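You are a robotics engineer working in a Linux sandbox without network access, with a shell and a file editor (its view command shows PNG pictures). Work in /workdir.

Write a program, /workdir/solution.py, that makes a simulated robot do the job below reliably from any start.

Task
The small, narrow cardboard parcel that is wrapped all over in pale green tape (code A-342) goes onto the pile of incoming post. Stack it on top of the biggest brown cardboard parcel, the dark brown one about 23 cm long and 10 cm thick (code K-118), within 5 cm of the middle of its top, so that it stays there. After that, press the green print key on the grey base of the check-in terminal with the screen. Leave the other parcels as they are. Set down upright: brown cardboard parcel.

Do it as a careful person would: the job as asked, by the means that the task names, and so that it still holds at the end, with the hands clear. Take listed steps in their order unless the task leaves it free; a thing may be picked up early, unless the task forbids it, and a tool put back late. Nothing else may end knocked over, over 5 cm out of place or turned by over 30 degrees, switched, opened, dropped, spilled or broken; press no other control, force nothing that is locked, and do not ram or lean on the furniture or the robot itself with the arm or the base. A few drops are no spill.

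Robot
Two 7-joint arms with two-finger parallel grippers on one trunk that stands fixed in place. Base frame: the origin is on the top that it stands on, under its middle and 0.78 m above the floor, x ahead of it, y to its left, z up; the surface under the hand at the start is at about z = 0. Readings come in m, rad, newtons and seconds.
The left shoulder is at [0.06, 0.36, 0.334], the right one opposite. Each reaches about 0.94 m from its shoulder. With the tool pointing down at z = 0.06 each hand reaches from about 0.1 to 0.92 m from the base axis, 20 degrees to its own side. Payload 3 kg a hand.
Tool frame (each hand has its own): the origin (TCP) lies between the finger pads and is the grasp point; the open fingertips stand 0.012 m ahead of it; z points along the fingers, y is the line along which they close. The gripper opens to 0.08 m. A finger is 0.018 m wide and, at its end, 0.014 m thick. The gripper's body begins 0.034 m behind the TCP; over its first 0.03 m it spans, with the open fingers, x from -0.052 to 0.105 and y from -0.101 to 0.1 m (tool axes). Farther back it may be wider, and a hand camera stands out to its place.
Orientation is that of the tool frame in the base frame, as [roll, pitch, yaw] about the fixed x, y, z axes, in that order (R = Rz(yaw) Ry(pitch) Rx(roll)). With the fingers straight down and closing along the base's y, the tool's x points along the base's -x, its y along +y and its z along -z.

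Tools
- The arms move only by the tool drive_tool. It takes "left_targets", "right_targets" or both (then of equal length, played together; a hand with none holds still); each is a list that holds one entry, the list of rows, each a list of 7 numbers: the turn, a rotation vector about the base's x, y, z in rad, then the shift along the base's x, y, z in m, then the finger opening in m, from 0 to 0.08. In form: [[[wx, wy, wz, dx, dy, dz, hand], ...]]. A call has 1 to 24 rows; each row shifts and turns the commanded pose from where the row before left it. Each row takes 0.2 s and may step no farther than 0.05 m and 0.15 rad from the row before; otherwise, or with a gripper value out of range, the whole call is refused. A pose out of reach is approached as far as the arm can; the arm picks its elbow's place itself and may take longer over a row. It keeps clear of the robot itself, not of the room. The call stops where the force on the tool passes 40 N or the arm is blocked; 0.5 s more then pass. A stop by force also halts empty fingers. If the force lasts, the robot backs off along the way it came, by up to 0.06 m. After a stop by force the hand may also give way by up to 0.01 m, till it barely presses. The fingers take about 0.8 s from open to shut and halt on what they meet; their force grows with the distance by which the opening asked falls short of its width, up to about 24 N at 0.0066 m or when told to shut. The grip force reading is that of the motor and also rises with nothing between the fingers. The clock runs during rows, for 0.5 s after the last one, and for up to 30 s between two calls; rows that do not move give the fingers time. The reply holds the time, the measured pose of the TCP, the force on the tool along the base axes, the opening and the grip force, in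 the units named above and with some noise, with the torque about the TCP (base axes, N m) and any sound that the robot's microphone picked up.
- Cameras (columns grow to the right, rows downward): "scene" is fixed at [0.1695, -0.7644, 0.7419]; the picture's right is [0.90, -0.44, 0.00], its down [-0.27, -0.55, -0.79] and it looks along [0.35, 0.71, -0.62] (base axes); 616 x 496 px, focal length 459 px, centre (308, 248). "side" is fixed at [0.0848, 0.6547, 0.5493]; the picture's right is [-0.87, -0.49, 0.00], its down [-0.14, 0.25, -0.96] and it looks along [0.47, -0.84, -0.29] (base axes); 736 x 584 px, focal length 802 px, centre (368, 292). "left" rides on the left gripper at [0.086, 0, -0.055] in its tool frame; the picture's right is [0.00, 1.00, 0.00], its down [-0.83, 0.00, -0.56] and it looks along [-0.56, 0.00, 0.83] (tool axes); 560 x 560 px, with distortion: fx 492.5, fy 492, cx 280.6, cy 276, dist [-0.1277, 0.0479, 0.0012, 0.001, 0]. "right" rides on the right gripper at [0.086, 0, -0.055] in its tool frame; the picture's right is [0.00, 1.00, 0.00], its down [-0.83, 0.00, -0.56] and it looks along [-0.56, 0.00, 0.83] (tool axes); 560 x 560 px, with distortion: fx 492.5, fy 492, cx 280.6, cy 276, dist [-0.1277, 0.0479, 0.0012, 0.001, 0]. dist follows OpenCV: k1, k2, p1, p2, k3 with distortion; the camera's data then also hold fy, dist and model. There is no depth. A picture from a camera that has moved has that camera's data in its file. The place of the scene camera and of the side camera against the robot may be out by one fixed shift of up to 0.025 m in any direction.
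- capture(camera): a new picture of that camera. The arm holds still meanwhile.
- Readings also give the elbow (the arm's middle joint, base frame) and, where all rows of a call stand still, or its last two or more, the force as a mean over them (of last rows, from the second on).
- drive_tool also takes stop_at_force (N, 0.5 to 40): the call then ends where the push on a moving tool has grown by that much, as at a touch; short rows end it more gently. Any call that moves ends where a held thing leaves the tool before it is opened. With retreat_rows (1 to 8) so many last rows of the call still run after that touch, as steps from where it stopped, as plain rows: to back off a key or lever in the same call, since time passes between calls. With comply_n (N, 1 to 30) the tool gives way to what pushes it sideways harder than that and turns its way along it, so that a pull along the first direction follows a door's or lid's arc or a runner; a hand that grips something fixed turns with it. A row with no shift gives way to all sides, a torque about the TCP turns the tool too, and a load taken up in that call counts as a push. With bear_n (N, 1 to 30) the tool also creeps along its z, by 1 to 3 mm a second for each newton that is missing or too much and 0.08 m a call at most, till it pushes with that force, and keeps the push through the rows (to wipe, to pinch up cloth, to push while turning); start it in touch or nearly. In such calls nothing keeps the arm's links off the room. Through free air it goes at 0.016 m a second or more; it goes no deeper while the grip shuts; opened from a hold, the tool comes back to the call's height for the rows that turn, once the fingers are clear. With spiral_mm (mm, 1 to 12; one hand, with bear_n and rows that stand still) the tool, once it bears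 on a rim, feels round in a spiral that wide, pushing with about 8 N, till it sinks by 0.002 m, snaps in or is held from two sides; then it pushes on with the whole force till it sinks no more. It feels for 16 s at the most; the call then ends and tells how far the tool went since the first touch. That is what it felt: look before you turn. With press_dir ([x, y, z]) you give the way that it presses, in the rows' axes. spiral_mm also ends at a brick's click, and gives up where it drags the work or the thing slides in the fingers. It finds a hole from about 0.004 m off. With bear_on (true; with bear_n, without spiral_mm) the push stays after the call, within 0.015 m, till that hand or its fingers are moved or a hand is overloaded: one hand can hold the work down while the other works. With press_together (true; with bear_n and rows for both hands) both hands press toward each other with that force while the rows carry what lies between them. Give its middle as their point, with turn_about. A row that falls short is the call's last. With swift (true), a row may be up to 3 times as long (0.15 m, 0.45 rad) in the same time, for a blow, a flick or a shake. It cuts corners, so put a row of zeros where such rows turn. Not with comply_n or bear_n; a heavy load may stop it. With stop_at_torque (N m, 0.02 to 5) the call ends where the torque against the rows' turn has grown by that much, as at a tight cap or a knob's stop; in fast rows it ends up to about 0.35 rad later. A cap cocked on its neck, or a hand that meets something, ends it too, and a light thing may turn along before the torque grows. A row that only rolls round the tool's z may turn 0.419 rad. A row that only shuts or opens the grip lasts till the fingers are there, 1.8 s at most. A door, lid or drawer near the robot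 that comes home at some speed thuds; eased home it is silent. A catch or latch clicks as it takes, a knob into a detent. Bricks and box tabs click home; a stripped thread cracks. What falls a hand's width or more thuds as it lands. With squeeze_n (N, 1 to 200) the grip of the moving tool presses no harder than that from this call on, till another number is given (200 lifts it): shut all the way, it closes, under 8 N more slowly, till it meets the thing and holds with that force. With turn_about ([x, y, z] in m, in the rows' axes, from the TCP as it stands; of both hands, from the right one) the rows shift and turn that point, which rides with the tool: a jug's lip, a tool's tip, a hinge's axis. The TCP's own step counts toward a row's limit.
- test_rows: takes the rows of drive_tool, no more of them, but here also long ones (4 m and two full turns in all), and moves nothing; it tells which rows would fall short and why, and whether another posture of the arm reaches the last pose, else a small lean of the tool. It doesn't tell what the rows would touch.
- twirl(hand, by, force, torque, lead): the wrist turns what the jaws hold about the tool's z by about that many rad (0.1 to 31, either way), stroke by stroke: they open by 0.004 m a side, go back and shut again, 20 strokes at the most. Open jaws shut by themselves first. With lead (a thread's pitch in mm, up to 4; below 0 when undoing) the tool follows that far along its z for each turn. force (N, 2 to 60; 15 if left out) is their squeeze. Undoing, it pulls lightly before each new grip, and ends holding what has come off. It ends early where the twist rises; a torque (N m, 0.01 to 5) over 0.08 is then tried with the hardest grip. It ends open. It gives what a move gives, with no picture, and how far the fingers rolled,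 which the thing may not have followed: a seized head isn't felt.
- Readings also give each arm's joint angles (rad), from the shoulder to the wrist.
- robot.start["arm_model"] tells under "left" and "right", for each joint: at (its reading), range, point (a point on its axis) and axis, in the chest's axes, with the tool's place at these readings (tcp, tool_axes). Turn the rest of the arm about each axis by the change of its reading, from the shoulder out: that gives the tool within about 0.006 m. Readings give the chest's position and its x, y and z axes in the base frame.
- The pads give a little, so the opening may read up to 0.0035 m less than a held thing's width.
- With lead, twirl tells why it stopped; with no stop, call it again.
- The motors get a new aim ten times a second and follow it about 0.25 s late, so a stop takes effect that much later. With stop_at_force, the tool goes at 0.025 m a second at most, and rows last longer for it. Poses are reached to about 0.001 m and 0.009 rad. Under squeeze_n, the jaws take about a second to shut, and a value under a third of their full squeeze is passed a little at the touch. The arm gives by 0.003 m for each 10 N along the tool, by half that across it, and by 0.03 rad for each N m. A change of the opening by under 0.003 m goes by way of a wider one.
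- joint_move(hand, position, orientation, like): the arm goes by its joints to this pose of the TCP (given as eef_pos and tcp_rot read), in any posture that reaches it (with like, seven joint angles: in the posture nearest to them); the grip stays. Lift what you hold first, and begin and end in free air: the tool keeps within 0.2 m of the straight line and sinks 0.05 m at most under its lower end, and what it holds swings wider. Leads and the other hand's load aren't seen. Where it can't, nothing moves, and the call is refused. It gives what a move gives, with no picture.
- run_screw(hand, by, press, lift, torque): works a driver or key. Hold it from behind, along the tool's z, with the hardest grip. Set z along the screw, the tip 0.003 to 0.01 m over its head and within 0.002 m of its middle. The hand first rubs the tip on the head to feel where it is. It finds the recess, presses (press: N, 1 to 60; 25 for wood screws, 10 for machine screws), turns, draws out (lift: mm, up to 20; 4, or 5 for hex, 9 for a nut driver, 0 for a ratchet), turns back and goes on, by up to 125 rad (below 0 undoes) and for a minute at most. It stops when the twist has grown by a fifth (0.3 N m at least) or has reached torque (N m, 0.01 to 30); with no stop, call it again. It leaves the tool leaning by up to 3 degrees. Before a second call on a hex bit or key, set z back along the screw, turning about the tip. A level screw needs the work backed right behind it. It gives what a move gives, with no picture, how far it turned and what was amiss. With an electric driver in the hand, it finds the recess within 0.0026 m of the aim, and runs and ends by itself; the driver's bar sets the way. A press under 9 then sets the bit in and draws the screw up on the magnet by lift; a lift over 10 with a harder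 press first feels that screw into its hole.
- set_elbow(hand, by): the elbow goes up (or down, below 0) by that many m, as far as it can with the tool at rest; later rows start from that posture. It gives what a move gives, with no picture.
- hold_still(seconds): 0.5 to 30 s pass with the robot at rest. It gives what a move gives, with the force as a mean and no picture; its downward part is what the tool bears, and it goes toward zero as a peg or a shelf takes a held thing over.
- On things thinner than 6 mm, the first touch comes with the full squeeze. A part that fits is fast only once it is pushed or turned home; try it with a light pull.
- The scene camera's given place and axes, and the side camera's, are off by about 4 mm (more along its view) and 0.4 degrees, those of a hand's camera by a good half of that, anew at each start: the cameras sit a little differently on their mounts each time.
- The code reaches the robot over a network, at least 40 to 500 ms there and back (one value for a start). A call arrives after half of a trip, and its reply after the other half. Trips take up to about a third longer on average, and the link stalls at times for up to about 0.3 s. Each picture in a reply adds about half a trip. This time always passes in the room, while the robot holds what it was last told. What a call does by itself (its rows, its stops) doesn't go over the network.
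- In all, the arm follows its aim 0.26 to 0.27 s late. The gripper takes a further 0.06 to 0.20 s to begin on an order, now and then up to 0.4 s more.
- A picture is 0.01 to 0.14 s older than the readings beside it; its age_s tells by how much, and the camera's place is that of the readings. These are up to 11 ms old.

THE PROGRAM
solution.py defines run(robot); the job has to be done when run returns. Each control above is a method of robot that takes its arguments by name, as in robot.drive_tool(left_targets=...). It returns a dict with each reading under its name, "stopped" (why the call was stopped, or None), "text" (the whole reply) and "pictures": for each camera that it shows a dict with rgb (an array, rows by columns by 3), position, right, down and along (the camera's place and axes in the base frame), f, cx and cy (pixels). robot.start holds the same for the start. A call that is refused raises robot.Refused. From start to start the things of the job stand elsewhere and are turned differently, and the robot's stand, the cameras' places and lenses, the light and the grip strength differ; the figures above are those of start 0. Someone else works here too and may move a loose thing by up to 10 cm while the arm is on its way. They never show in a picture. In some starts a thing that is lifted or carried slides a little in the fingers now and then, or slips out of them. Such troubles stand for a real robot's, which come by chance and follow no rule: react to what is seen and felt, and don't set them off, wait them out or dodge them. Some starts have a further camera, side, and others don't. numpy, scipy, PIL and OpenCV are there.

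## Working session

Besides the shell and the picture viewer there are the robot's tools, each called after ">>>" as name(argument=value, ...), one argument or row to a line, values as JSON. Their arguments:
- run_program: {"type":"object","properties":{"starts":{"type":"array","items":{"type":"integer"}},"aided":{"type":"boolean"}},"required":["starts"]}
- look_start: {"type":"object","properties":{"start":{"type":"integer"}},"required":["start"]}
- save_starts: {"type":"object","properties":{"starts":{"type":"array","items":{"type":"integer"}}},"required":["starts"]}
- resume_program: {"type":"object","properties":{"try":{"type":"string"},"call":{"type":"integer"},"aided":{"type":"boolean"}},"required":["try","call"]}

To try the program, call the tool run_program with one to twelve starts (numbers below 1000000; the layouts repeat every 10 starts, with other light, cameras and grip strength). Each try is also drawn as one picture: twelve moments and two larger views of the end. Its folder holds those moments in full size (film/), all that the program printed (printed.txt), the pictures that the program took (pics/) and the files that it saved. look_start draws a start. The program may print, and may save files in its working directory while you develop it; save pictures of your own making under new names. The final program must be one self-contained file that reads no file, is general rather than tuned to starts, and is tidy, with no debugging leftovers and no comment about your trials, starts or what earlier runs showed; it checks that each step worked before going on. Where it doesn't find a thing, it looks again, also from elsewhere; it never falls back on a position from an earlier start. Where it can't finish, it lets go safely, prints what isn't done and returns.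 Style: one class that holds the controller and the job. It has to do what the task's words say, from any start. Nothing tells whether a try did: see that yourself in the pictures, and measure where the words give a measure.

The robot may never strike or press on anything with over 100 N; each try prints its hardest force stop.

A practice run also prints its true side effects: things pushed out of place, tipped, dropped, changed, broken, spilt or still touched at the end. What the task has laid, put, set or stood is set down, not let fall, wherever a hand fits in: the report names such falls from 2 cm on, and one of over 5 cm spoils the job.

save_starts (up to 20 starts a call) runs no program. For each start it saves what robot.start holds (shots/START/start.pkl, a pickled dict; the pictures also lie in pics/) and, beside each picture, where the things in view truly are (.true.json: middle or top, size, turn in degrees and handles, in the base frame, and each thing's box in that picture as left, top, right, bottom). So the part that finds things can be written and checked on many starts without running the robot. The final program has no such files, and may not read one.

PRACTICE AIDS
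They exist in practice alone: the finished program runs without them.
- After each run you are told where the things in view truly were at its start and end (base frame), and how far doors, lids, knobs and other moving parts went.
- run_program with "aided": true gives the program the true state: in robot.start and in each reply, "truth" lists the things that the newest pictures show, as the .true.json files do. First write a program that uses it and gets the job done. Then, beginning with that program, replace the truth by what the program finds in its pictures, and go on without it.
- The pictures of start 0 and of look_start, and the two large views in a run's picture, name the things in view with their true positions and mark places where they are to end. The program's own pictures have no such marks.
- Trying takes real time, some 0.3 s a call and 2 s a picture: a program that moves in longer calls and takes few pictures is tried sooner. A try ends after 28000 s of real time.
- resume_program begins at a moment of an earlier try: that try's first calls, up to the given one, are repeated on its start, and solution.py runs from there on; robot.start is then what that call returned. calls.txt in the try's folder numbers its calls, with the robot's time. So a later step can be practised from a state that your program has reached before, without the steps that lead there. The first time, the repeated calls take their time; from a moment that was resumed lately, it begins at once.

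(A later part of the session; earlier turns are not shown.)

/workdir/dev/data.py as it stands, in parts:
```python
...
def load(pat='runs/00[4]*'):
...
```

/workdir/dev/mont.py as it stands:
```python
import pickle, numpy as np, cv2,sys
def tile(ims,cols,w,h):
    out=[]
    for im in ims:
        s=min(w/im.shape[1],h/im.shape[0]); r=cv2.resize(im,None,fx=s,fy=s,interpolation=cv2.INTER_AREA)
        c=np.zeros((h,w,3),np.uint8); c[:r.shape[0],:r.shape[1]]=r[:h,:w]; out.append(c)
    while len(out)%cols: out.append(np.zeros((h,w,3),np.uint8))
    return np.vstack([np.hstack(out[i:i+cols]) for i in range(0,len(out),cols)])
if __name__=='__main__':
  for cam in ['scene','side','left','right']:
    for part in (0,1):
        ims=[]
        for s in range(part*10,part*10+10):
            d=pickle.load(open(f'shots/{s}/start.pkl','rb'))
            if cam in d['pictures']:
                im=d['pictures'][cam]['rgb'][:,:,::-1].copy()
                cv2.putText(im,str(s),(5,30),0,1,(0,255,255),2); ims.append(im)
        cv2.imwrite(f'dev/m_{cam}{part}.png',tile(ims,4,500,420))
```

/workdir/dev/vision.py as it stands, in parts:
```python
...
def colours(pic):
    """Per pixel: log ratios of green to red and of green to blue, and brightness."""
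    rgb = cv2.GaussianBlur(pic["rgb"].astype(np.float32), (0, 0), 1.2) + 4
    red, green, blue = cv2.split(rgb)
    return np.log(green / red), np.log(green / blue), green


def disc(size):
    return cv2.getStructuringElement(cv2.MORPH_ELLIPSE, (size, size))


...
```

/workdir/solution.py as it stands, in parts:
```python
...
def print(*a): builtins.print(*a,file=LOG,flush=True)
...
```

```bash
cd /workdir && cat dev/data.py dev/tv.py dev/tv2.py dev/show.py dev/xhead.py dev/aided1.py dev/kin.py
```

```text
import pickle,glob,numpy as np,cv2,sys
sys.path.insert(0,'/workdir/dev')
from mont import tile
def load(pat='runs/00[4]*'):
    out=[]
    for d in sorted(glob.glob('/workdir/'+pat)):
        try: sh=pickle.load(open(d+'/shots.pkl','rb'))
        except Exception: continue
        for i,s in enumerate(sh):
            tag,cam,pic,tr,now=s; tr=tr or []
            g=[t for t in tr if t['name']=='cardboard parcel' and abs(t['size'][0]-.067)<.002]
            b=[t for t in tr if t['name']=='cardboard parcel' and t['size'][1]>.2]
            k=[t for t in tr if t['name']=='print key']
            out.append(dict(run=d.split('/')[-1],i=i,tag=tag,cam=cam,pic=pic,g=g[0] if g else None,b=b[0] if b else None,k=k[0] if k else None,now=now))
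    return out
def proj(pic,P):
    P=np.asarray(P,float)-pic['position']; c=P@np.array([pic['right'],pic['down'],pic['along']]).T
    x,y=c[...,0]/c[...,2],c[...,1]/c[...,2]
    k1,k2,p1,p2,k3=pic.get('dist',np.zeros(5)); r=x*x+y*y; s=1+r*(k1+r*(k2+r*k3))
    return np.stack([pic['f']*(x*s+2*p1*x*y+p2*(r+2*x*x))+pic['cx'],pic.get('fy',pic['f'])*(y*s+p1*(r+2*y*y)+2*p2*x*y)+pic['cy']],-1)
def at(pic,P,r=3):
    u,v=np.round(proj(pic,P)).astype(int); h,w=pic['rgb'].shape[:2]
    if not(r<=u<w-r and r<=v<h-r): return None
    return pic['rgb'][v-r:v+r+1,u-r:u+r+1].reshape(-1,3).mean(0)
import sys,time; sys.path.insert(0,'dev')
from data import *; from vision import *
D=load('runs/00[46]*')
def gerr(f,g):
    h=np.radians(g['yaw']+90); d=f.top-(np.array(g['centre'])+[0,0,.0355])
    return 'along %5.1f lat %5.1f z %5.1f yaw %5.1f tilt %4.1f misfit %.1f'%(1e3*d@level(h),1e3*d@level(h+np.pi/2),1e3*d[2],np.degrees(wrap(f.yaw-h,np.pi)),np.degrees(np.arccos(f.turn[2,2])),1e3*f.misfit)+' '+str(np.round(f.size*1e3))
prev=None
for s in D:
    if s['tag'] in('survey','hover','close','after','tumbled0') and s['g'] and not(s['run'][-1] in '07' and s['i']>0):
        t=time.time(); o=green_outlines(s['pic'])
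        if not o: print(s['run'],s['tag'],'none'); continue
        c,y=rough_box(o[0],GREEN_CAP); f=fit_box(o[:1],c,y,GREEN_CAP,.0015)
        print(s['run'][-2:],s['tag'][:5],s['cam'][0],len(o),int(o[0].whole),gerr(f,s['g']),'%.1fs'%(time.time()-t))
        if s['tag']=='close':
            f=fit_box([prev,o[0]],c,y,GREEN_CAP,.0015); print('      both   ',gerr(f,s['g']))
        prev=o[0]
import sys,time; sys.path.insert(0,'dev')
from data import *; from vision import *
D=load('runs/00[4]*')
def berr(f,g):
    d=f.top-(np.array(g['centre'])+[0,.002,.042])
    return 'err %s yaw %5.1f tilt %4.1f misfit %.1f'%(np.round(d*1e3),np.degrees(wrap(f.yaw-np.radians(g['yaw']+90),np.pi)),np.degrees(np.arccos(f.turn[2,2])),1e3*f.misfit)+' '+str(np.round(f.size*1e3))
runs=sorted({s['run'] for s in D}); ims=[]
for r in runs:
    S=[s for s in D if s['run']==r]
    for cam in('left','right'):
        st=pickle.load(open(f'shots/{r[9:]}/start.pkl','rb'))
        print(r,cam,np.round(mount_offset([st['pictures'][cam]]+[s['pic'] for s in S if s['cam']==cam and s['tag'] in('pile','survey')][:2]),4))
    P=[s for s in S if s['tag']=='pile']; os_=[brown_outlines(s['pic'])[0] for s in P]
    c,y=rough_box(os_[0],BROWN); f=fit_box(os_,c,y,BROWN,.003); print('   brown',np.round(c,3),berr(f,P[0]['b']))
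    for s in S:
        if s['tag'] in('watch','after','pile'):
            os_=brown_outlines(s['pic'])
            if s['tag']!='pile':
                f2=fit_box(os_[:1],f.top-UP*.04,f.yaw,BROWN,.003); print('   ',s['tag'],s['cam'],berr(f2,P[0]['b']))
            if r[-1] in '04':
                im=s['pic']['rgb'][:,:,::-1].copy()
                for o in os_:
                    for u in to_pixels(s['pic'],s['pic']['position']+rays(s['pic'],o.edge)): cv2.circle(im,tuple(np.round(u).astype(int)),2,(0,0,255),-1)
                ims.append(im)
    for s in S:
        if s['tag'] in('key','survey'):
            ks=key_sightings(s['pic']); k=np.array(s['k']['centre'])+[0,0,.005]; o=[]
            for q in ks:
                t=(k[2]-q.pic['position'][2])/q.ray[2]; o.append((np.round(1e3*(q.pic['position']+t*q.ray-k)[:2]),round(1e3*q.side*t,1)))
            print('   ',s['tag'],o)
cv2.imwrite('dev/v.png',tile(ims,4,400,400))
import sys,glob,cv2,os
sys.path.insert(0,'dev')
from mont import tile
d=sys.argv[1]; cols=int(sys.argv[2]); w=int(sys.argv[3])
fs=sorted(glob.glob(d+'/pics/*.png'))
if len(sys.argv)>4: fs=[f for f in fs if any(os.path.basename(f).startswith(k) or k in os.path.basename(f)[3:] for k in sys.argv[4:])]
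else: fs=[f for f in fs if not os.path.basename(f).startswith('000')]
ims=[]
for f in fs:
    im=cv2.imread(f); cv2.putText(im,os.path.basename(f)[:-4],(5,25),0,.8,(0,255,255),2); ims.append(im)
cv2.imwrite('dev/v.png',tile(ims,cols,w,w))
import numpy as np, pickle, time
from scipy.spatial.transform import Rotation as Rot
def rodr(a,t):
    K=np.array([[0,-a[2],a[1]],[a[2],0,-a[0]],[-a[1],a[0],0]]); return np.eye(3)+np.sin(t)*K+(1-np.cos(t))*K@K
class Arm:
    def __init__(s,st,side):
        m=st['arm_model'][side]; c=np.array(st['chest position'])
        s.at=np.array(m['at']); s.lo,s.hi=np.array(m['range']).T
        s.pt=np.array(m['point'])+c; s.ax=np.array(m['axis']); s.ax/=np.linalg.norm(s.ax,axis=1)[:,None]
        s.tcp=np.array(m['tcp'])+c; s.R=np.array(m['tool_axes']).T
    def fk(s,q):
        R=np.eye(3); t=np.zeros(3); P=[];A=[]
        for i in range(7):
            P.append(R@s.pt[i]+t); A.append(R@s.ax[i])
            Ri=rodr(s.ax[i],q[i]-s.at[i]); t=t+R@(s.pt[i]-Ri@s.pt[i]); R=R@Ri
        return R@s.tcp+t,R@s.R,np.array(P),np.array(A)
    def ik(s,p,R,q0,margin=0.1,it=80):
        q=np.clip(q0,s.lo+margin,s.hi-margin)
        for k in range(it):
            x,M,P,A=s.fk(q)
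            e=np.r_[p-x,0.3*Rot.from_matrix(R@M.T).as_rotvec()]
            if np.linalg.norm(e)<2e-4: break
            J=np.vstack([np.cross(A,x-P).T,0.3*A.T])
            free=np.ones(7,bool)
            for _ in range(3):
                Jf=J*free
                dq=Jf.T@np.linalg.solve(Jf@Jf.T+4e-4*np.eye(6),e)
                bad=((q<=s.lo+margin+1e-6)&(dq<0))|((q>=s.hi-margin-1e-6)&(dq>0))
                if not bad.any(): break
                free&=~bad
            dq*=min(1,0.3/max(np.abs(dq).max(),1e-9))
            q=np.clip(q+dq,s.lo+margin,s.hi-margin)
        return q,np.linalg.norm(e)
def tool(head,lean=0):
    # head: direction the camera faces; lean>0: fingers point toward head
    return Rot.from_euler('z',head).as_matrix()@Rot.from_euler('y',-lean).as_matrix()@np.diag([-1.,1,-1])
def heard(r): return [l for l in r['text'].split('\n') if 'heard' in l]
class X:
    def __init__(s,r):
        s.r=r; s.now=r.start; s.grip={'left':.08,'right':.08}; s.shots=[]; s.att={'left':np.zeros(2),'right':np.zeros(2)}
        s.arm={h:Arm(r.start,h) for h in('left','right')}; s.g=s.b=None; s.k=None; s.upd(r.start)
    def upd(s,r):
        for t in r.get('truth') or []:
            if t['name']=='cardboard parcel' and abs(t['size'][0]-.067)<.002:
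                if s.g and (np.linalg.norm(np.subtract(t['centre'],s.g['centre']))>.004 or abs(t['yaw']-s.g['yaw'])>2): print('   G now',t['centre'],t['yaw'],t['tilt'])
                s.g=t
            if t['name']=='cardboard parcel' and t['size'][1]>.2:
                if s.b and np.linalg.norm(np.subtract(t['centre'],s.b['centre']))>.004: print('   BROWN MOVED',t)
                s.b=t
            if t['name']=='print key': s.k=t
    def pose(s,h):
        return np.array(s.now[h+'_eef_pos']),Rot.from_euler('xyz',s.now[h+'_tcp_rot']).as_matrix()
    def go(s,h,p,head=None,lean=None,step=.04,**k):
        p0,R0=s.pose(h); a0=s.att[h]; a=np.array([a0[0] if head is None else head,a0[1] if lean is None else lean]); d=np.array(p)-p0
        n=int(max(1,np.ceil(np.linalg.norm(d)/step),np.ceil(np.linalg.norm(a-a0)/.11)))
        rows=[]
        for i in range(1,n+1):
            R=tool(*(a0+(a-a0)*i/n)); rows.append([*map(float,Rot.from_matrix(R@R0.T).as_rotvec()),*map(float,d/n),s.grip[h]]); R0=R
        s.att[h]=a
        for i in range(0,len(rows),24):
            s.now=s.r.drive_tool(**{h+'_targets':[rows[i:i+24]]},**k)
            print('go',h[0],np.round(p,3),np.round(a,2),'err',np.round(1000*(s.now[h+'_eef_pos']-np.array(p))),s.now['time_s'],np.round(s.now[h+'_joint angles'],1),s.now[h+'_gripper_width'],heard(s.now),s.now['stopped'] or '')
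            if s.now['stopped']: return False
        return True
    def cap(s,c,tag):
        r=s.r.capture(camera=c); s.upd(r); s.shots.append((tag,c,r['pictures'][c],r.get('truth'),{k:v for k,v in s.now.items() if k not in('pictures','truth','text','arm_model')})); return r
    def jaws(s,h,w):
        s.grip[h]=w; s.now=s.r.drive_tool(**{h+'_targets':[[[0,0,0,0,0,0,w]]]}); print('jaws',s.now[h+'_gripper_width'],heard(s.now))
    def plan(s):
        c=np.array(s.g['centre']); best=[]
        for h in('left','right'):
            A=s.arm[h]; az=np.arctan2(c[1]-A.pt[0][1],c[0]-A.pt[0][0])
            for k in range(-2,3):
                hd=np.radians(s.g['yaw']+90)+k*np.pi
                if not -2.4<(hd-az)*(1 if h=='left' else -1)<1.8: continue
                for lean in(0,.2,-.2,.4,-.4):
                    q,e=A.ik(np.array([c[0],c[1],.05]),tool(hd,lean),A.at,margin=.06)
                    if e<1e-3 and q[3]>.7: best.append(((h=='right')*10+abs(hd-az)*.3+abs(lean)*2+(q[3]>2.9)*1,h,hd,lean))
        print('plan',sorted(best)[:1]); return min(best)[1:]
    def pick(s):
        for _ in range(3):
            h,hd,lean=s.plan(); c=np.array(s.g['centre']); u=np.array([np.cos(hd),np.sin(hd),0])
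            if h=='left':
                if s.now['right_eef_pos'][1]>-.7: s.go('right',[.33,-.78,.55],1.3,0)
                if s.now['left_eef_pos'][1]>0: s.go('left',[.35,0,.42],hd/2,0)
            s.go(h,[c[0]-.03*u[0],c[1]-.03*u[1],.19],hd,lean); s.cap(h,'hover')
            if np.linalg.norm(s.g['centre']-c)>.004: continue
            s.go(h,[c[0],c[1],.11]); s.cap(h,'close')
            if np.linalg.norm(s.g['centre']-c)>.004: s.go(h,[c[0],c[1],.19]); continue
            s.go(h,[c[0],c[1],.048+abs(lean)*.015],step=.015,stop_at_force=8)
            s.jaws(h,0); s.cap(h,'grip')
            return h,c
import numpy as np, pickle, time
from scipy.spatial.transform import Rotation as Rot
def rodr(a,t):
    K=np.array([[0,-a[2],a[1]],[a[2],0,-a[0]],[-a[1],a[0],0]]); return np.eye(3)+np.sin(t)*K+(1-np.cos(t))*K@K
class Arm:
    def __init__(s,st,side):
        m=st['arm_model'][side]; c=np.array(st['chest position'])
        s.at=np.array(m['at']); s.lo,s.hi=np.array(m['range']).T
        s.pt=np.array(m['point'])+c; s.ax=np.array(m['axis']); s.ax/=np.linalg.norm(s.ax,axis=1)[:,None]
        s.tcp=np.array(m['tcp'])+c; s.R=np.array(m['tool_axes']).T
    def fk(s,q):
        R=np.eye(3); t=np.zeros(3); P=[];A=[]
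        for i in range(7):
            P.append(R@s.pt[i]+t); A.append(R@s.ax[i])
            Ri=rodr(s.ax[i],q[i]-s.at[i]); t=t+R@(s.pt[i]-Ri@s.pt[i]); R=R@Ri
        return R@s.tcp+t,R@s.R,np.array(P),np.array(A)
    def ik(s,p,R,q0,margin=0.1,it=80):
        q=np.clip(q0,s.lo+margin,s.hi-margin)
        for k in range(it):
            x,M,P,A=s.fk(q)
            e=np.r_[p-x,0.3*Rot.from_matrix(R@M.T).as_rotvec()]
            if np.linalg.norm(e)<2e-4: break
            J=np.vstack([np.cross(A,x-P).T,0.3*A.T])
            free=np.ones(7,bool)
            for _ in range(3):
                Jf=J*free
                dq=Jf.T@np.linalg.solve(Jf@Jf.T+4e-4*np.eye(6),e)
                bad=((q<=s.lo+margin+1e-6)&(dq<0))|((q>=s.hi-margin-1e-6)&(dq>0))
                if not bad.any(): break
                free&=~bad
            dq*=min(1,0.3/max(np.abs(dq).max(),1e-9))
            q=np.clip(q+dq,s.lo+margin,s.hi-margin)
        return q,np.linalg.norm(e)
def tool(head,lean=0):
    # head: direction the camera faces; lean>0: fingers point toward head
    return Rot.from_euler('z',head).as_matrix()@Rot.from_euler('y',-lean).as_matrix()@np.diag([-1.,1,-1])
def heard(r): return [l for l in r['text'].split('\n') if 'heard' in l]
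class X:
    def __init__(s,r):
        s.r=r; s.now=r.start; s.grip={'left':.08,'right':.08}; s.shots=[]; s.att={'left':np.zeros(2),'right':np.zeros(2)}
        s.arm={h:Arm(r.start,h) for h in('left','right')}; s.g=s.b=None; s.k=None; s.upd(r.start)
    def upd(s,r):
        for t in r.get('truth') or []:
            if t['name']=='cardboard parcel' and abs(t['size'][0]-.067)<.002:
                if s.g and (np.linalg.norm(np.subtract(t['centre'],s.g['centre']))>.004 or abs(t['yaw']-s.g['yaw'])>2): print('   G now',t['centre'],t['yaw'],t['tilt'])
                s.g=t
            if t['name']=='cardboard parcel' and t['size'][1]>.2:
                if s.b and np.linalg.norm(np.subtract(t['centre'],s.b['centre']))>.004: print('   BROWN MOVED',t)
                s.b=t
            if t['name']=='print key': s.k=t
    def pose(s,h):
        return np.array(s.now[h+'_eef_pos']),Rot.from_euler('xyz',s.now[h+'_tcp_rot']).as_matrix()
    def go(s,h,p,head=None,lean=None,step=.04,**k):
        p0,R0=s.pose(h); a0=s.att[h]; a=np.array([a0[0] if head is None else head,a0[1] if lean is None else lean]); d=np.array(p)-p0
        n=int(max(1,np.ceil(np.linalg.norm(d)/step),np.ceil(np.linalg.norm(a-a0)/.11)))
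        rows=[]
        for i in range(1,n+1):
            R=tool(*(a0+(a-a0)*i/n)); rows.append([*map(float,Rot.from_matrix(R@R0.T).as_rotvec()),*map(float,d/n),s.grip[h]]); R0=R
        s.att[h]=a
        for i in range(0,len(rows),24):
            s.now=s.r.drive_tool(**{h+'_targets':[rows[i:i+24]]},**k)
            print('go',h[0],np.round(p,3),np.round(a,2),'err',np.round(1000*(s.now[h+'_eef_pos']-np.array(p))),s.now['time_s'],np.round(s.now[h+'_joint angles'],1),s.now[h+'_gripper_width'],heard(s.now),s.now['stopped'] or '')
            if s.now['stopped']: return False
        return True
    def cap(s,c,tag):
        r=s.r.capture(camera=c); s.upd(r); s.shots.append((tag,c,r['pictures'][c],r.get('truth'),{k:v for k,v in s.now.items() if k not in('pictures','truth','text','arm_model')})); return r
    def jaws(s,h,w):
        s.grip[h]=w; s.now=s.r.drive_tool(**{h+'_targets':[[[0,0,0,0,0,0,w]]]}); print('jaws',s.now[h+'_gripper_width'],heard(s.now))
    def plan(s):
        c=np.array(s.g['centre']); best=[]
        for h in('left','right'):
            A=s.arm[h]; az=np.arctan2(c[1]-A.pt[0][1],c[0]-A.pt[0][0])
            for k in range(-2,3):
                hd=np.radians(s.g['yaw']+90)+k*np.pi
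                if not -2.4<(hd-az)*(1 if h=='left' else -1)<1.8: continue
                for lean in(0,.2,-.2,.4,-.4):
                    q,e=A.ik(np.array([c[0],c[1],.05]),tool(hd,lean),A.at,margin=.06)
                    if e<1e-3 and q[3]>.7: best.append(((h=='right')*10+abs(hd-az)*.3+abs(lean)*2+(q[3]>2.9)*1,h,hd,lean))
        print('plan',sorted(best)[:1]); return min(best)[1:]
    def pick(s):
        for _ in range(3):
            h,hd,lean=s.plan(); c=np.array(s.g['centre']); u=np.array([np.cos(hd),np.sin(hd),0])
            if h=='left':
                if s.now['right_eef_pos'][1]>-.7: s.go('right',[.33,-.78,.55],1.3,0)
                if s.now['left_eef_pos'][1]>0: s.go('left',[.35,0,.42],hd/2,0)
            s.go(h,[c[0]-.03*u[0],c[1]-.03*u[1],.19],hd,lean); s.cap(h,'hover')
            if np.linalg.norm(s.g['centre']-c)>.004: continue
            s.go(h,[c[0],c[1],.11]); s.cap(h,'close')
            if np.linalg.norm(s.g['centre']-c)>.004: s.go(h,[c[0],c[1],.19]); continue
            s.go(h,[c[0],c[1],.048+abs(lean)*.015],step=.015,stop_at_force=8)
            s.jaws(h,0); s.cap(h,'grip')
            return h,c
def run(robot):
    x=X(robot)
    try: job(x,robot)
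    finally: pickle.dump(x.shots,open('shots.pkl','wb'))
def job(x,robot):
    x.go('right',[.42,-.30,.47],0,-.55); x.cap('right','survey')
    x.go('left',[.45,.17,.5],0,-.2); x.cap('left','pile')
    x.go('left',[.45,.28,.5],0,-.2); x.cap('left','pile')
    h,c=x.pick()
    if h=='right':
        x.go(h,[c[0],c[1],.09],step=.02); x.go(h,[.34,-.24,.09]); x.go(h,[.34,-.24,.03],step=.004,stop_at_force=3); x.jaws(h,.08); x.go(h,[.34,-.24,.2]);x.go(h,[.42,-.3,.47],0,-.55); x.cap(h,'survey')
        h,c=x.pick()
    B=np.array(x.b['centre'])
    def lost():
        if x.now['left_gripper_width']>.05: return False
        print('LOST'); x.cap('left','lost'); x.cap('scene','lost'); x.cap('right','lost'); return True
    for p,hd in(([c[0],c[1],.11],None),([.33,-.12,.13],None),([.36,.0,.33],-.3)):
        x.go('left',p,hd,step=.03)
        if lost(): return
    x.cap('left','held')
    x.go('left',[.40,B[1],.34]); 
    if lost(): return
    x.go('right',[.42,-.45,.52],1.0,0); x.go('right',[.48,-.13,.48],1.2,.1); x.cap('right','watch')
    x.go('left',[B[0],B[1],.33],step=.03)
    if lost(): return
    x.cap('right','over'); x.cap('left','held')
    x.go('left',[B[0],B[1],.26],step=.004,stop_at_force=3)
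    x.jaws('left',.08)
    x.go('left',[B[0],B[1],.42],step=.02)
    x.go('left',[.45,B[1],.50],0,-.2); x.cap('left','after'); x.cap('right','after')
    k=np.array(x.k['centre'])
    x.go('right',[k[0]-.10,k[1]-.05,.33],0,0); x.cap('right','key')
    x.go('right',[k[0]-.03,k[1]+.01,.16],0,0); x.cap('right','key')
import numpy as np, pickle
from scipy.spatial.transform import Rotation as Rot
from scipy.optimize import least_squares
def rodr(a,t):
    K=np.array([[0,-a[2],a[1]],[a[2],0,-a[0]],[-a[1],a[0],0]]); return np.eye(3)+np.sin(t)*K+(1-np.cos(t))*K@K
class Arm:
    def __init__(s,st,side):
        m=st['arm_model'][side]; c=np.array(st['chest position'])
        s.at=np.array(m['at']); s.lo,s.hi=np.array(m['range']).T
        s.pt=np.array(m['point'])+c; s.ax=np.array(m['axis']); s.ax/=np.linalg.norm(s.ax,axis=1)[:,None]
        s.tcp=np.array(m['tcp'])+c; s.R=np.array(m['tool_axes']).T
    def fk(s,q):
        R=np.eye(3); t=np.zeros(3); P=[];A=[]
        for i in range(7):
            P.append(R@s.pt[i]+t); A.append(R@s.ax[i])
            Ri=rodr(s.ax[i],q[i]-s.at[i]); t=t+R@(s.pt[i]-Ri@s.pt[i]); R=R@Ri
        return R@s.tcp+t,R@s.R,np.array(P),np.array(A)
    def ik(s,p,R,q0,margin=0.1,it=80):
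        q=np.clip(q0,s.lo+margin,s.hi-margin)
        for k in range(it):
            x,M,P,A=s.fk(q)
            e=np.r_[p-x,0.3*Rot.from_matrix(R@M.T).as_rotvec()]
            if np.linalg.norm(e)<2e-4: break
            J=np.vstack([np.cross(A,x-P).T,0.3*A.T])
            free=np.ones(7,bool)
            for _ in range(3):
                Jf=J*free
                dq=Jf.T@np.linalg.solve(Jf@Jf.T+4e-4*np.eye(6),e)
                bad=((q<=s.lo+margin+1e-6)&(dq<0))|((q>=s.hi-margin-1e-6)&(dq>0))
                if not bad.any(): break
                free&=~bad
            dq*=min(1,0.3/max(np.abs(dq).max(),1e-9))
            q=np.clip(q+dq,s.lo+margin,s.hi-margin)
        return q,np.linalg.norm(e)
def tool(head,lean=0):
    # head: direction the camera faces; lean>0: fingers point toward head
    return Rot.from_euler('z',head).as_matrix()@Rot.from_euler('y',-lean).as_matrix()@np.diag([-1.,1,-1])
if __name__=='__main__':
    st=pickle.load(open('shots/0/start.pkl','rb'))
    L,Rr=Arm(st,'left'),Arm(st,'right')
    lay=[(.32,-.404,-75,.177),(.234,-.271,-159,.227),(.26,-.291,102,.227),(.327,-.303,-102,.227),(.34,-.271,-141,.227),(.313,-.379,-157,.227),(.324,-.219,9,.227),(.285,-.417,138,.227),(.216,-.212,-166,.277),(.296,-.291,-124,.227)]
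    for i,(x,y,yaw,by) in enumerate(lay):
        print('start',i)
        for nm,A in(('L',L),('R',Rr)):
            for fl in (0,180):
                h=(yaw+90+fl+180)%360-180
                out=[]
                for lean in(-30,-15,0,15,30):
                    q,e=A.ik(np.array([x,y,.048]),tool(np.radians(h),np.radians(lean)),A.at)
                    out.append('%3d:%s'%(lean,'ok q4=%.2f q7=%5.2f'%(q[3],q[6]) if e<1e-3 else 'no %.3f          '%e))
                print('  ',nm,'%4d'%h,' '.join(out))
    for by in(.177,.227,.277):
        for lean in(0,15,25,30,40):
            print(by,lean,[round(Rr.ik(np.array([.607,by,z]),tool(np.arctan2(by+.36,.547),np.radians(lean)),Rr.at)[1],3) for z in(.29,.34)])
```

View /workdir/start0/pics/000_scene.png

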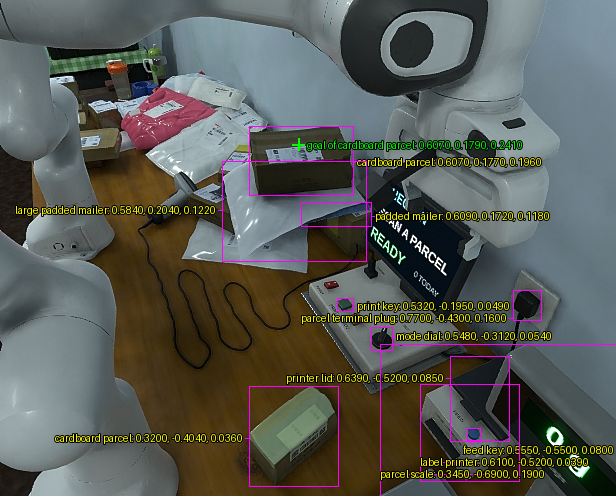

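```bash
cd /workdir && ls runs/004_start4 runs/004_start4/pics && python3 dev/show.py runs/004_start4 4 400 && cat runs/004_start4/printed.txt | cut -c1-200 | head -50; python3 - <<'E'
import json
for t in json.load(open('shots/0/pics/000_scene.true.json')) if False else []: print(t)
E
ls shots/0 shots/0/pics
```

```text
runs/004_start4:
calls.txt
film
film.png
pics
printed.txt
shots.pkl
solution.py

runs/004_start4/pics:
000_left.json
000_left.png
000_right.json
000_right.png
000_scene.json
000_scene.png
000_side.json
000_side.png
002_right.json
002_right.png
004_left.json
004_left.png
007_left.json
007_left.png
012_left.json
012_left.png
014_left.json
014_left.png
018_left.json
018_left.png
023_left.json
023_left.png
028_right.json
028_right.png
031_right.json
031_right.png
032_left.json
032_left.png
038_left.json
038_left.png
039_right.json
039_right.png
042_right.json
042_right.png
044_right.json
044_right.png
go r [ 0.42 -0.3   0.47] [ 0.   -0.55] err [-1. -0.  0.] 1.9 [ 0.1 -0.2  0.   1.9  0.1  2.   0.1] 0.08 [] 
go l [0.45 0.17 0.5 ] [ 0.  -0.2] err [-2. -1. -3.] 3.6 [ 0.3 -0.3  0.1  1.9  0.1  1.7  0.4] 0.0801 [] 
go l [0.45 0.28 0.5 ] [ 0.  -0.2] err [4. 2. 2.] 5.2 [ 0.2 -0.4 -0.1  2.   0.   1.7  0.2] 0.0801 [] 
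plan [(np.float64(0.07899217365190572), 'left', np.float64(-0.8901179185171081), 0)]
go r [ 0.33 -0.78  0.55] [1.3 0. ] err [ 1.  2. -0.] 9.0 [ 0.2 -0.4 -1.   1.7 -0.3  1.7 -2.1] 0.08 [] 
go l [0.35 0.   0.42] [-0.45  0.  ] err [-1. -1.  1.] 11.4 [ 0.5 -0.3  0.3  2.2  0.1  1.3  0.4] 0.0801 [] 
go l [ 0.321 -0.248  0.19 ] [-0.89  0.  ] err [ 0.  1. -0.] 14.0 [ 0.7  0.5  0.5  1.7 -0.3  0.9  0.5] 0.0801 [] 
go l [ 0.34  -0.271  0.11 ] [-0.89  0.  ] err [ 1. -1. -1.] 15.6 [ 0.8  0.8  0.4  1.6 -0.4  0.8  0.5] 0.0801 [] 
go l [ 0.34  -0.271  0.048] [-0.89  0.  ] err [-4. -1. -1.] 19.0 [ 0.8  0.9  0.4  1.6 -0.4  0.8  0.5] 0.0801 [] 
jaws 0.067 []
go l [ 0.34  -0.271  0.11 ] [-0.89  0.  ] err [ 1.  1. -1.] 22.2 [ 0.8  0.8  0.4  1.6 -0.4  0.9  0.5] 0.067 [] 
go l [ 0.33 -0.12  0.13] [-0.89  0.  ] err [ 1. -0.  2.] 24.1 [ 0.6  0.4  0.5  2.2 -0.3  0.6  0.4] 0.067 [] 
go l [0.36 0.   0.33] [-0.3  0. ] err [ 0.  0. -1.] 26.5 [ 0.4 -0.3  0.4  2.3  0.1  1.   0.5] 0.067 [] 
   G now [0.361, -0.001, 0.317] -107.0 0
go l [0.4   0.227 0.34 ] [-0.3  0. ] err [ 0. -0. -1.] 28.7 [ 0.3 -0.6  0.1  2.6  0.1  1.1  0. ] 0.067 [] 
go r [ 0.42 -0.45  0.52] [1. 0.] err [-1. -0. -0.] 31.2 [ 0.2 -0.6 -0.3  2.1 -0.2  1.6 -1.1] 0.08 [] 
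go r [ 0.48 -0.13  0.48] [1.2 0.1] err [ 1.  0. -0.] 34.5 [ 0.4 -0.3  0.1  2.   0.1  1.3 -0.8] 0.08 [] 
   G now [0.401, 0.226, 0.327] -107.0 0
go l [0.607 0.227 0.33 ] [-0.3  0. ] err [-0.  2. -1.] 36.9 [ 0.2  0.   0.   2.  -0.   1.1 -0.1] 0.067 [] 
   G now [0.608, 0.229, 0.317] -107.0 0
go l [0.607 0.227 0.26 ] [-0.3  0. ] err [-1. -1. 28.] 40.9 [ 0.2  0.1  0.   2.1 -0.   1.  -0.1] 0.067 [] stopped in row 13 (left hand): the force on the tool changed by as much as was asked; the comm
jaws 0.0795 []
go l [0.607 0.227 0.42 ] [-0.3  0. ] err [0. 0. 1.] 44.1 [ 0.2 -0.   0.   1.8  0.   1.3 -0.1] 0.0795 [] 
go l [0.45  0.227 0.5  ] [ 0.  -0.2] err [ 0. -0. -2.] 45.8 [ 0.2 -0.3  0.1  2.   0.1  1.7  0.3] 0.0795 [] 
   G now [0.607, 0.225, 0.273] -108.0 3
go r [ 0.432 -0.195  0.33 ] [0 0] err [-0.  2. -1.] 50.0 [ 0.2 -0.4  0.2  2.5  0.1  1.1  0.3] 0.08 [] 
go r [ 0.502 -0.135  0.16 ] [0 0] err [-2. -2.  1.] 52.0 [ 0.2  0.1  0.3  2.4 -0.1  0.6  0.5] 0.08 [] 
shots/0:
pics
start.pkl

shots/0/pics:
000_left.json
000_left.png
000_left.true.json
000_right.json
000_right.png
000_right.true.json
000_scene.json
000_scene.png
000_scene.true.json
000_side.json
000_side.png
000_side.true.json
```

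View /workdir/dev/v.png

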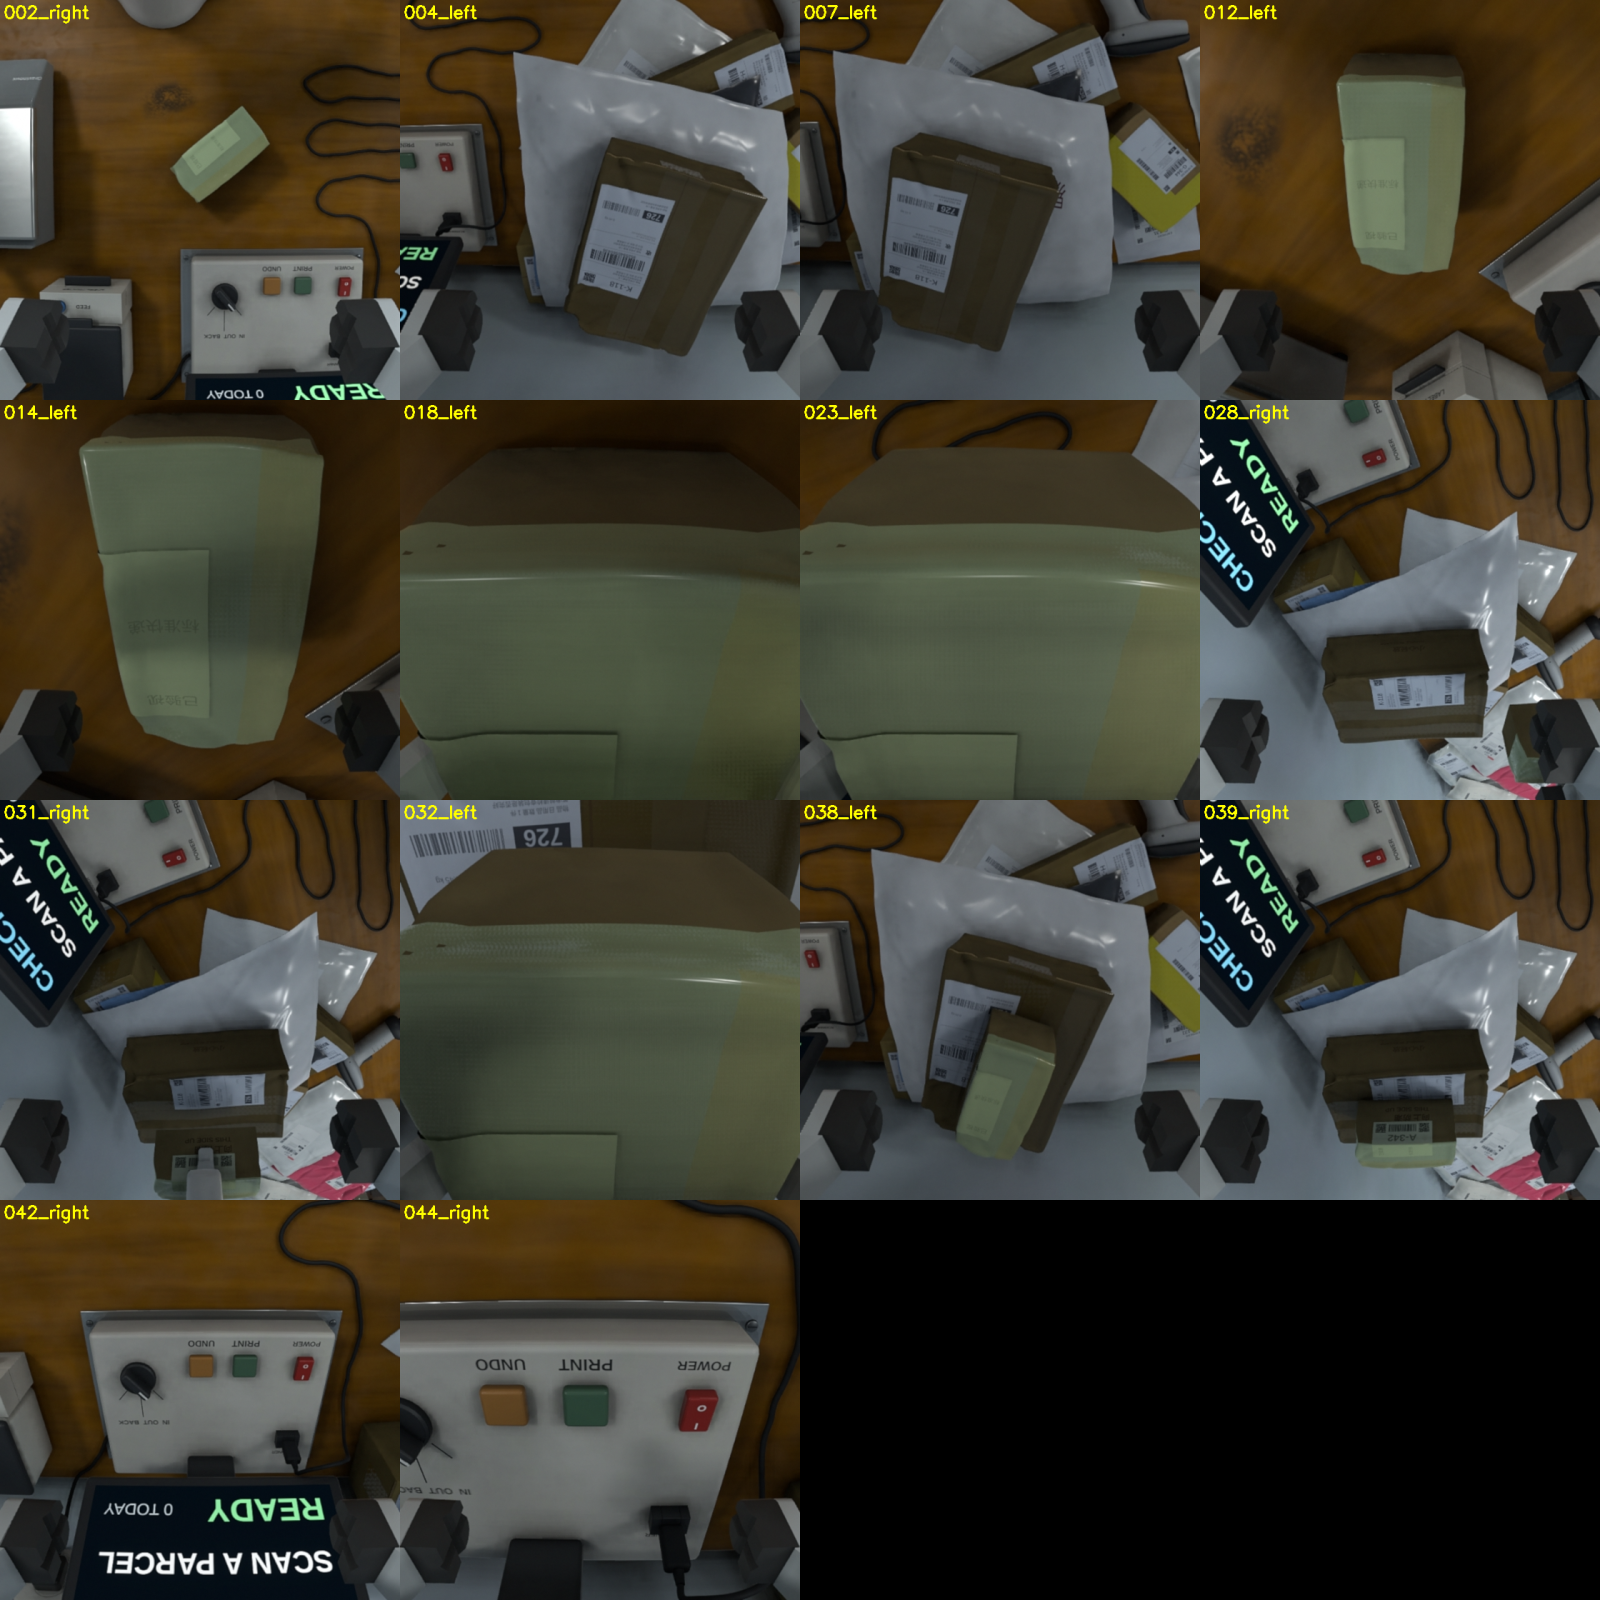

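```bash
cd /workdir && python3 - <<'E'
import pickle,numpy as np,sys,cv2
sys.path.insert(0,'dev')
for i in range(0,20,2):
    s=pickle.load(open(f'shots/{i}/start.pkl','rb'))
    print(i,np.round(s['left_eef_pos'],2),np.round(s['left_tcp_rot'],2),np.round(s['right_eef_pos'],2),np.round(s['right_tcp_rot'],2),list(s['pictures']))
print(s['arm_model']['left']['range'],s.keys())
from data import *; from vision import *
D=load('runs/00[4]*'); ims=[]
for s in D:
    if s['tag']=='survey' and s['i']==0:
        r,b,l=colours(s['pic']); w=(b-r)/2
        m=(w>0.25).astype(np.uint8); m=cv2.morphologyEx(m,cv2.MORPH_CLOSE,disc(15))
        im=s['pic']['rgb'][:,:,::-1].copy(); im[m==0]=im[m==0]//2+np.array([100,0,0],np.uint8); ims.append(im)
cv2.imwrite('dev/v.png',tile(ims,4,330,330))
E
grep -h "stopped" runs/00[4-7]*/printed.txt | cut -c1-50,120-500 | sort | uniq | head -5; cat runs/004_start4/calls.txt | head -8
```

```text
0 [0.55 0.11 0.53] [-3.14  0.    3.14] [ 0.48 -0.46  0.44] [-3.14  0.    3.14] ['scene', 'right', 'left', 'side']
2 [0.52 0.1  0.52] [ 3.14  0.   -3.14] [ 0.55 -0.3   0.44] [ 3.14  0.   -3.14] ['scene', 'right', 'left', 'side']
4 [0.6  0.13 0.51] [3.14 0.   3.14] [ 0.45 -0.25  0.48] [3.14 0.   3.14] ['scene', 'right', 'left', 'side']
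6 [0.56 0.22 0.48] [3.14 0.   3.14] [ 0.51 -0.25  0.5 ] [3.14 0.   3.14] ['scene', 'right', 'left', 'side']
8 [0.57 0.26 0.45] [-3.14  0.    3.14] [ 0.48 -0.25  0.42] [3.14 0.   3.14] ['scene', 'right', 'left', 'side']
10 [0.41 0.05 0.51] [-3.14  0.   -3.14] [ 0.45 -0.37  0.42] [ 3.14  0.   -3.14] ['scene', 'right', 'left', 'side']
12 [0.59 0.17 0.51] [3.14 0.   3.14] [ 0.49 -0.31  0.5 ] [ 3.14  0.   -3.14] ['scene', 'right', 'left', 'side']
14 [0.57 0.16 0.49] [3.14 0.   3.14] [ 0.5  -0.35  0.47] [3.14 0.   3.14] ['scene', 'right', 'left', 'side']
16 [0.6  0.13 0.46] [-3.14  0.    3.14] [ 0.43 -0.29  0.43] [3.14 0.   3.14] ['scene', 'right', 'left', 'side']
18 [0.62 0.25 0.5 ] [ 3.14  0.   -3.14] [ 0.47 -0.25  0.44] [-3.14  0.   -3.14] ['scene', 'right', 'left', 'side']
[[-2.86234, 2.86234], [-1.72788, 1.72788], [-2.86234, 2.86234], [0.10472, 3.03687], [-2.86234, 2.86234], [-0.57596, 3.12414], [-3.64774, 2.07694]] dict_keys(['stopped', 'text', 'time_s', 'left_eef_pos', 'left_tcp_rot', 'left_wrist_force', 'left_ft_torque', 'left_gripper_width', 'left_finger_force', 'left_joint angles', 'left_elbow', 'right_eef_pos', 'right_tcp_rot', 'right_wrist_force', 'right_ft_torque', 'right_gripper_width', 'right_finger_force', 'right_joint angles', 'right_elbow', 'chest position', 'chest axes', 'pictures', 'arm_model'])
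go l [ 0.125 -0.183  0.11 ] [-1.29  0.  ] err [0. w 3 (left hand): the held thing left the tool; the commanded pose is now the measured one
go l [0.607 0.227 0.26 ] [-0.3  0. ] err [ 0.  2. w 13 (left hand): the force on the tool changed by as much as was asked; the commanded pose now lies on the row's line, as far along as the tool got
go l [0.607 0.227 0.26 ] [-0.3  0. ] err [-1.  0. ow 13 (left hand): the force on the tool changed by as much as was asked; the commanded pose now lies on the row's line, as far along as the tool got
go l [0.607 0.227 0.26 ] [-0.3  0. ] err [-1. -1. w 13 (left hand): the force on the tool changed by as much as was asked; the commanded pose now lies on the row's line, as far along as the tool got
go r [ 0.362 -0.417  0.051] [ 0.8 -0.2] err [ -36.pped in row 2 (right hand): the force on the tool changed by as much as was asked (hand on the other arm); the commanded pose now lies on the row's line, as far along as the tool got
1 1.9 s drive_tool
2 2.0 s capture
3 3.6 s drive_tool
4 3.8 s capture
5 5.2 s drive_tool
6 5.4 s capture
7 9.0 s drive_tool
8 11.4 s drive_tool
```

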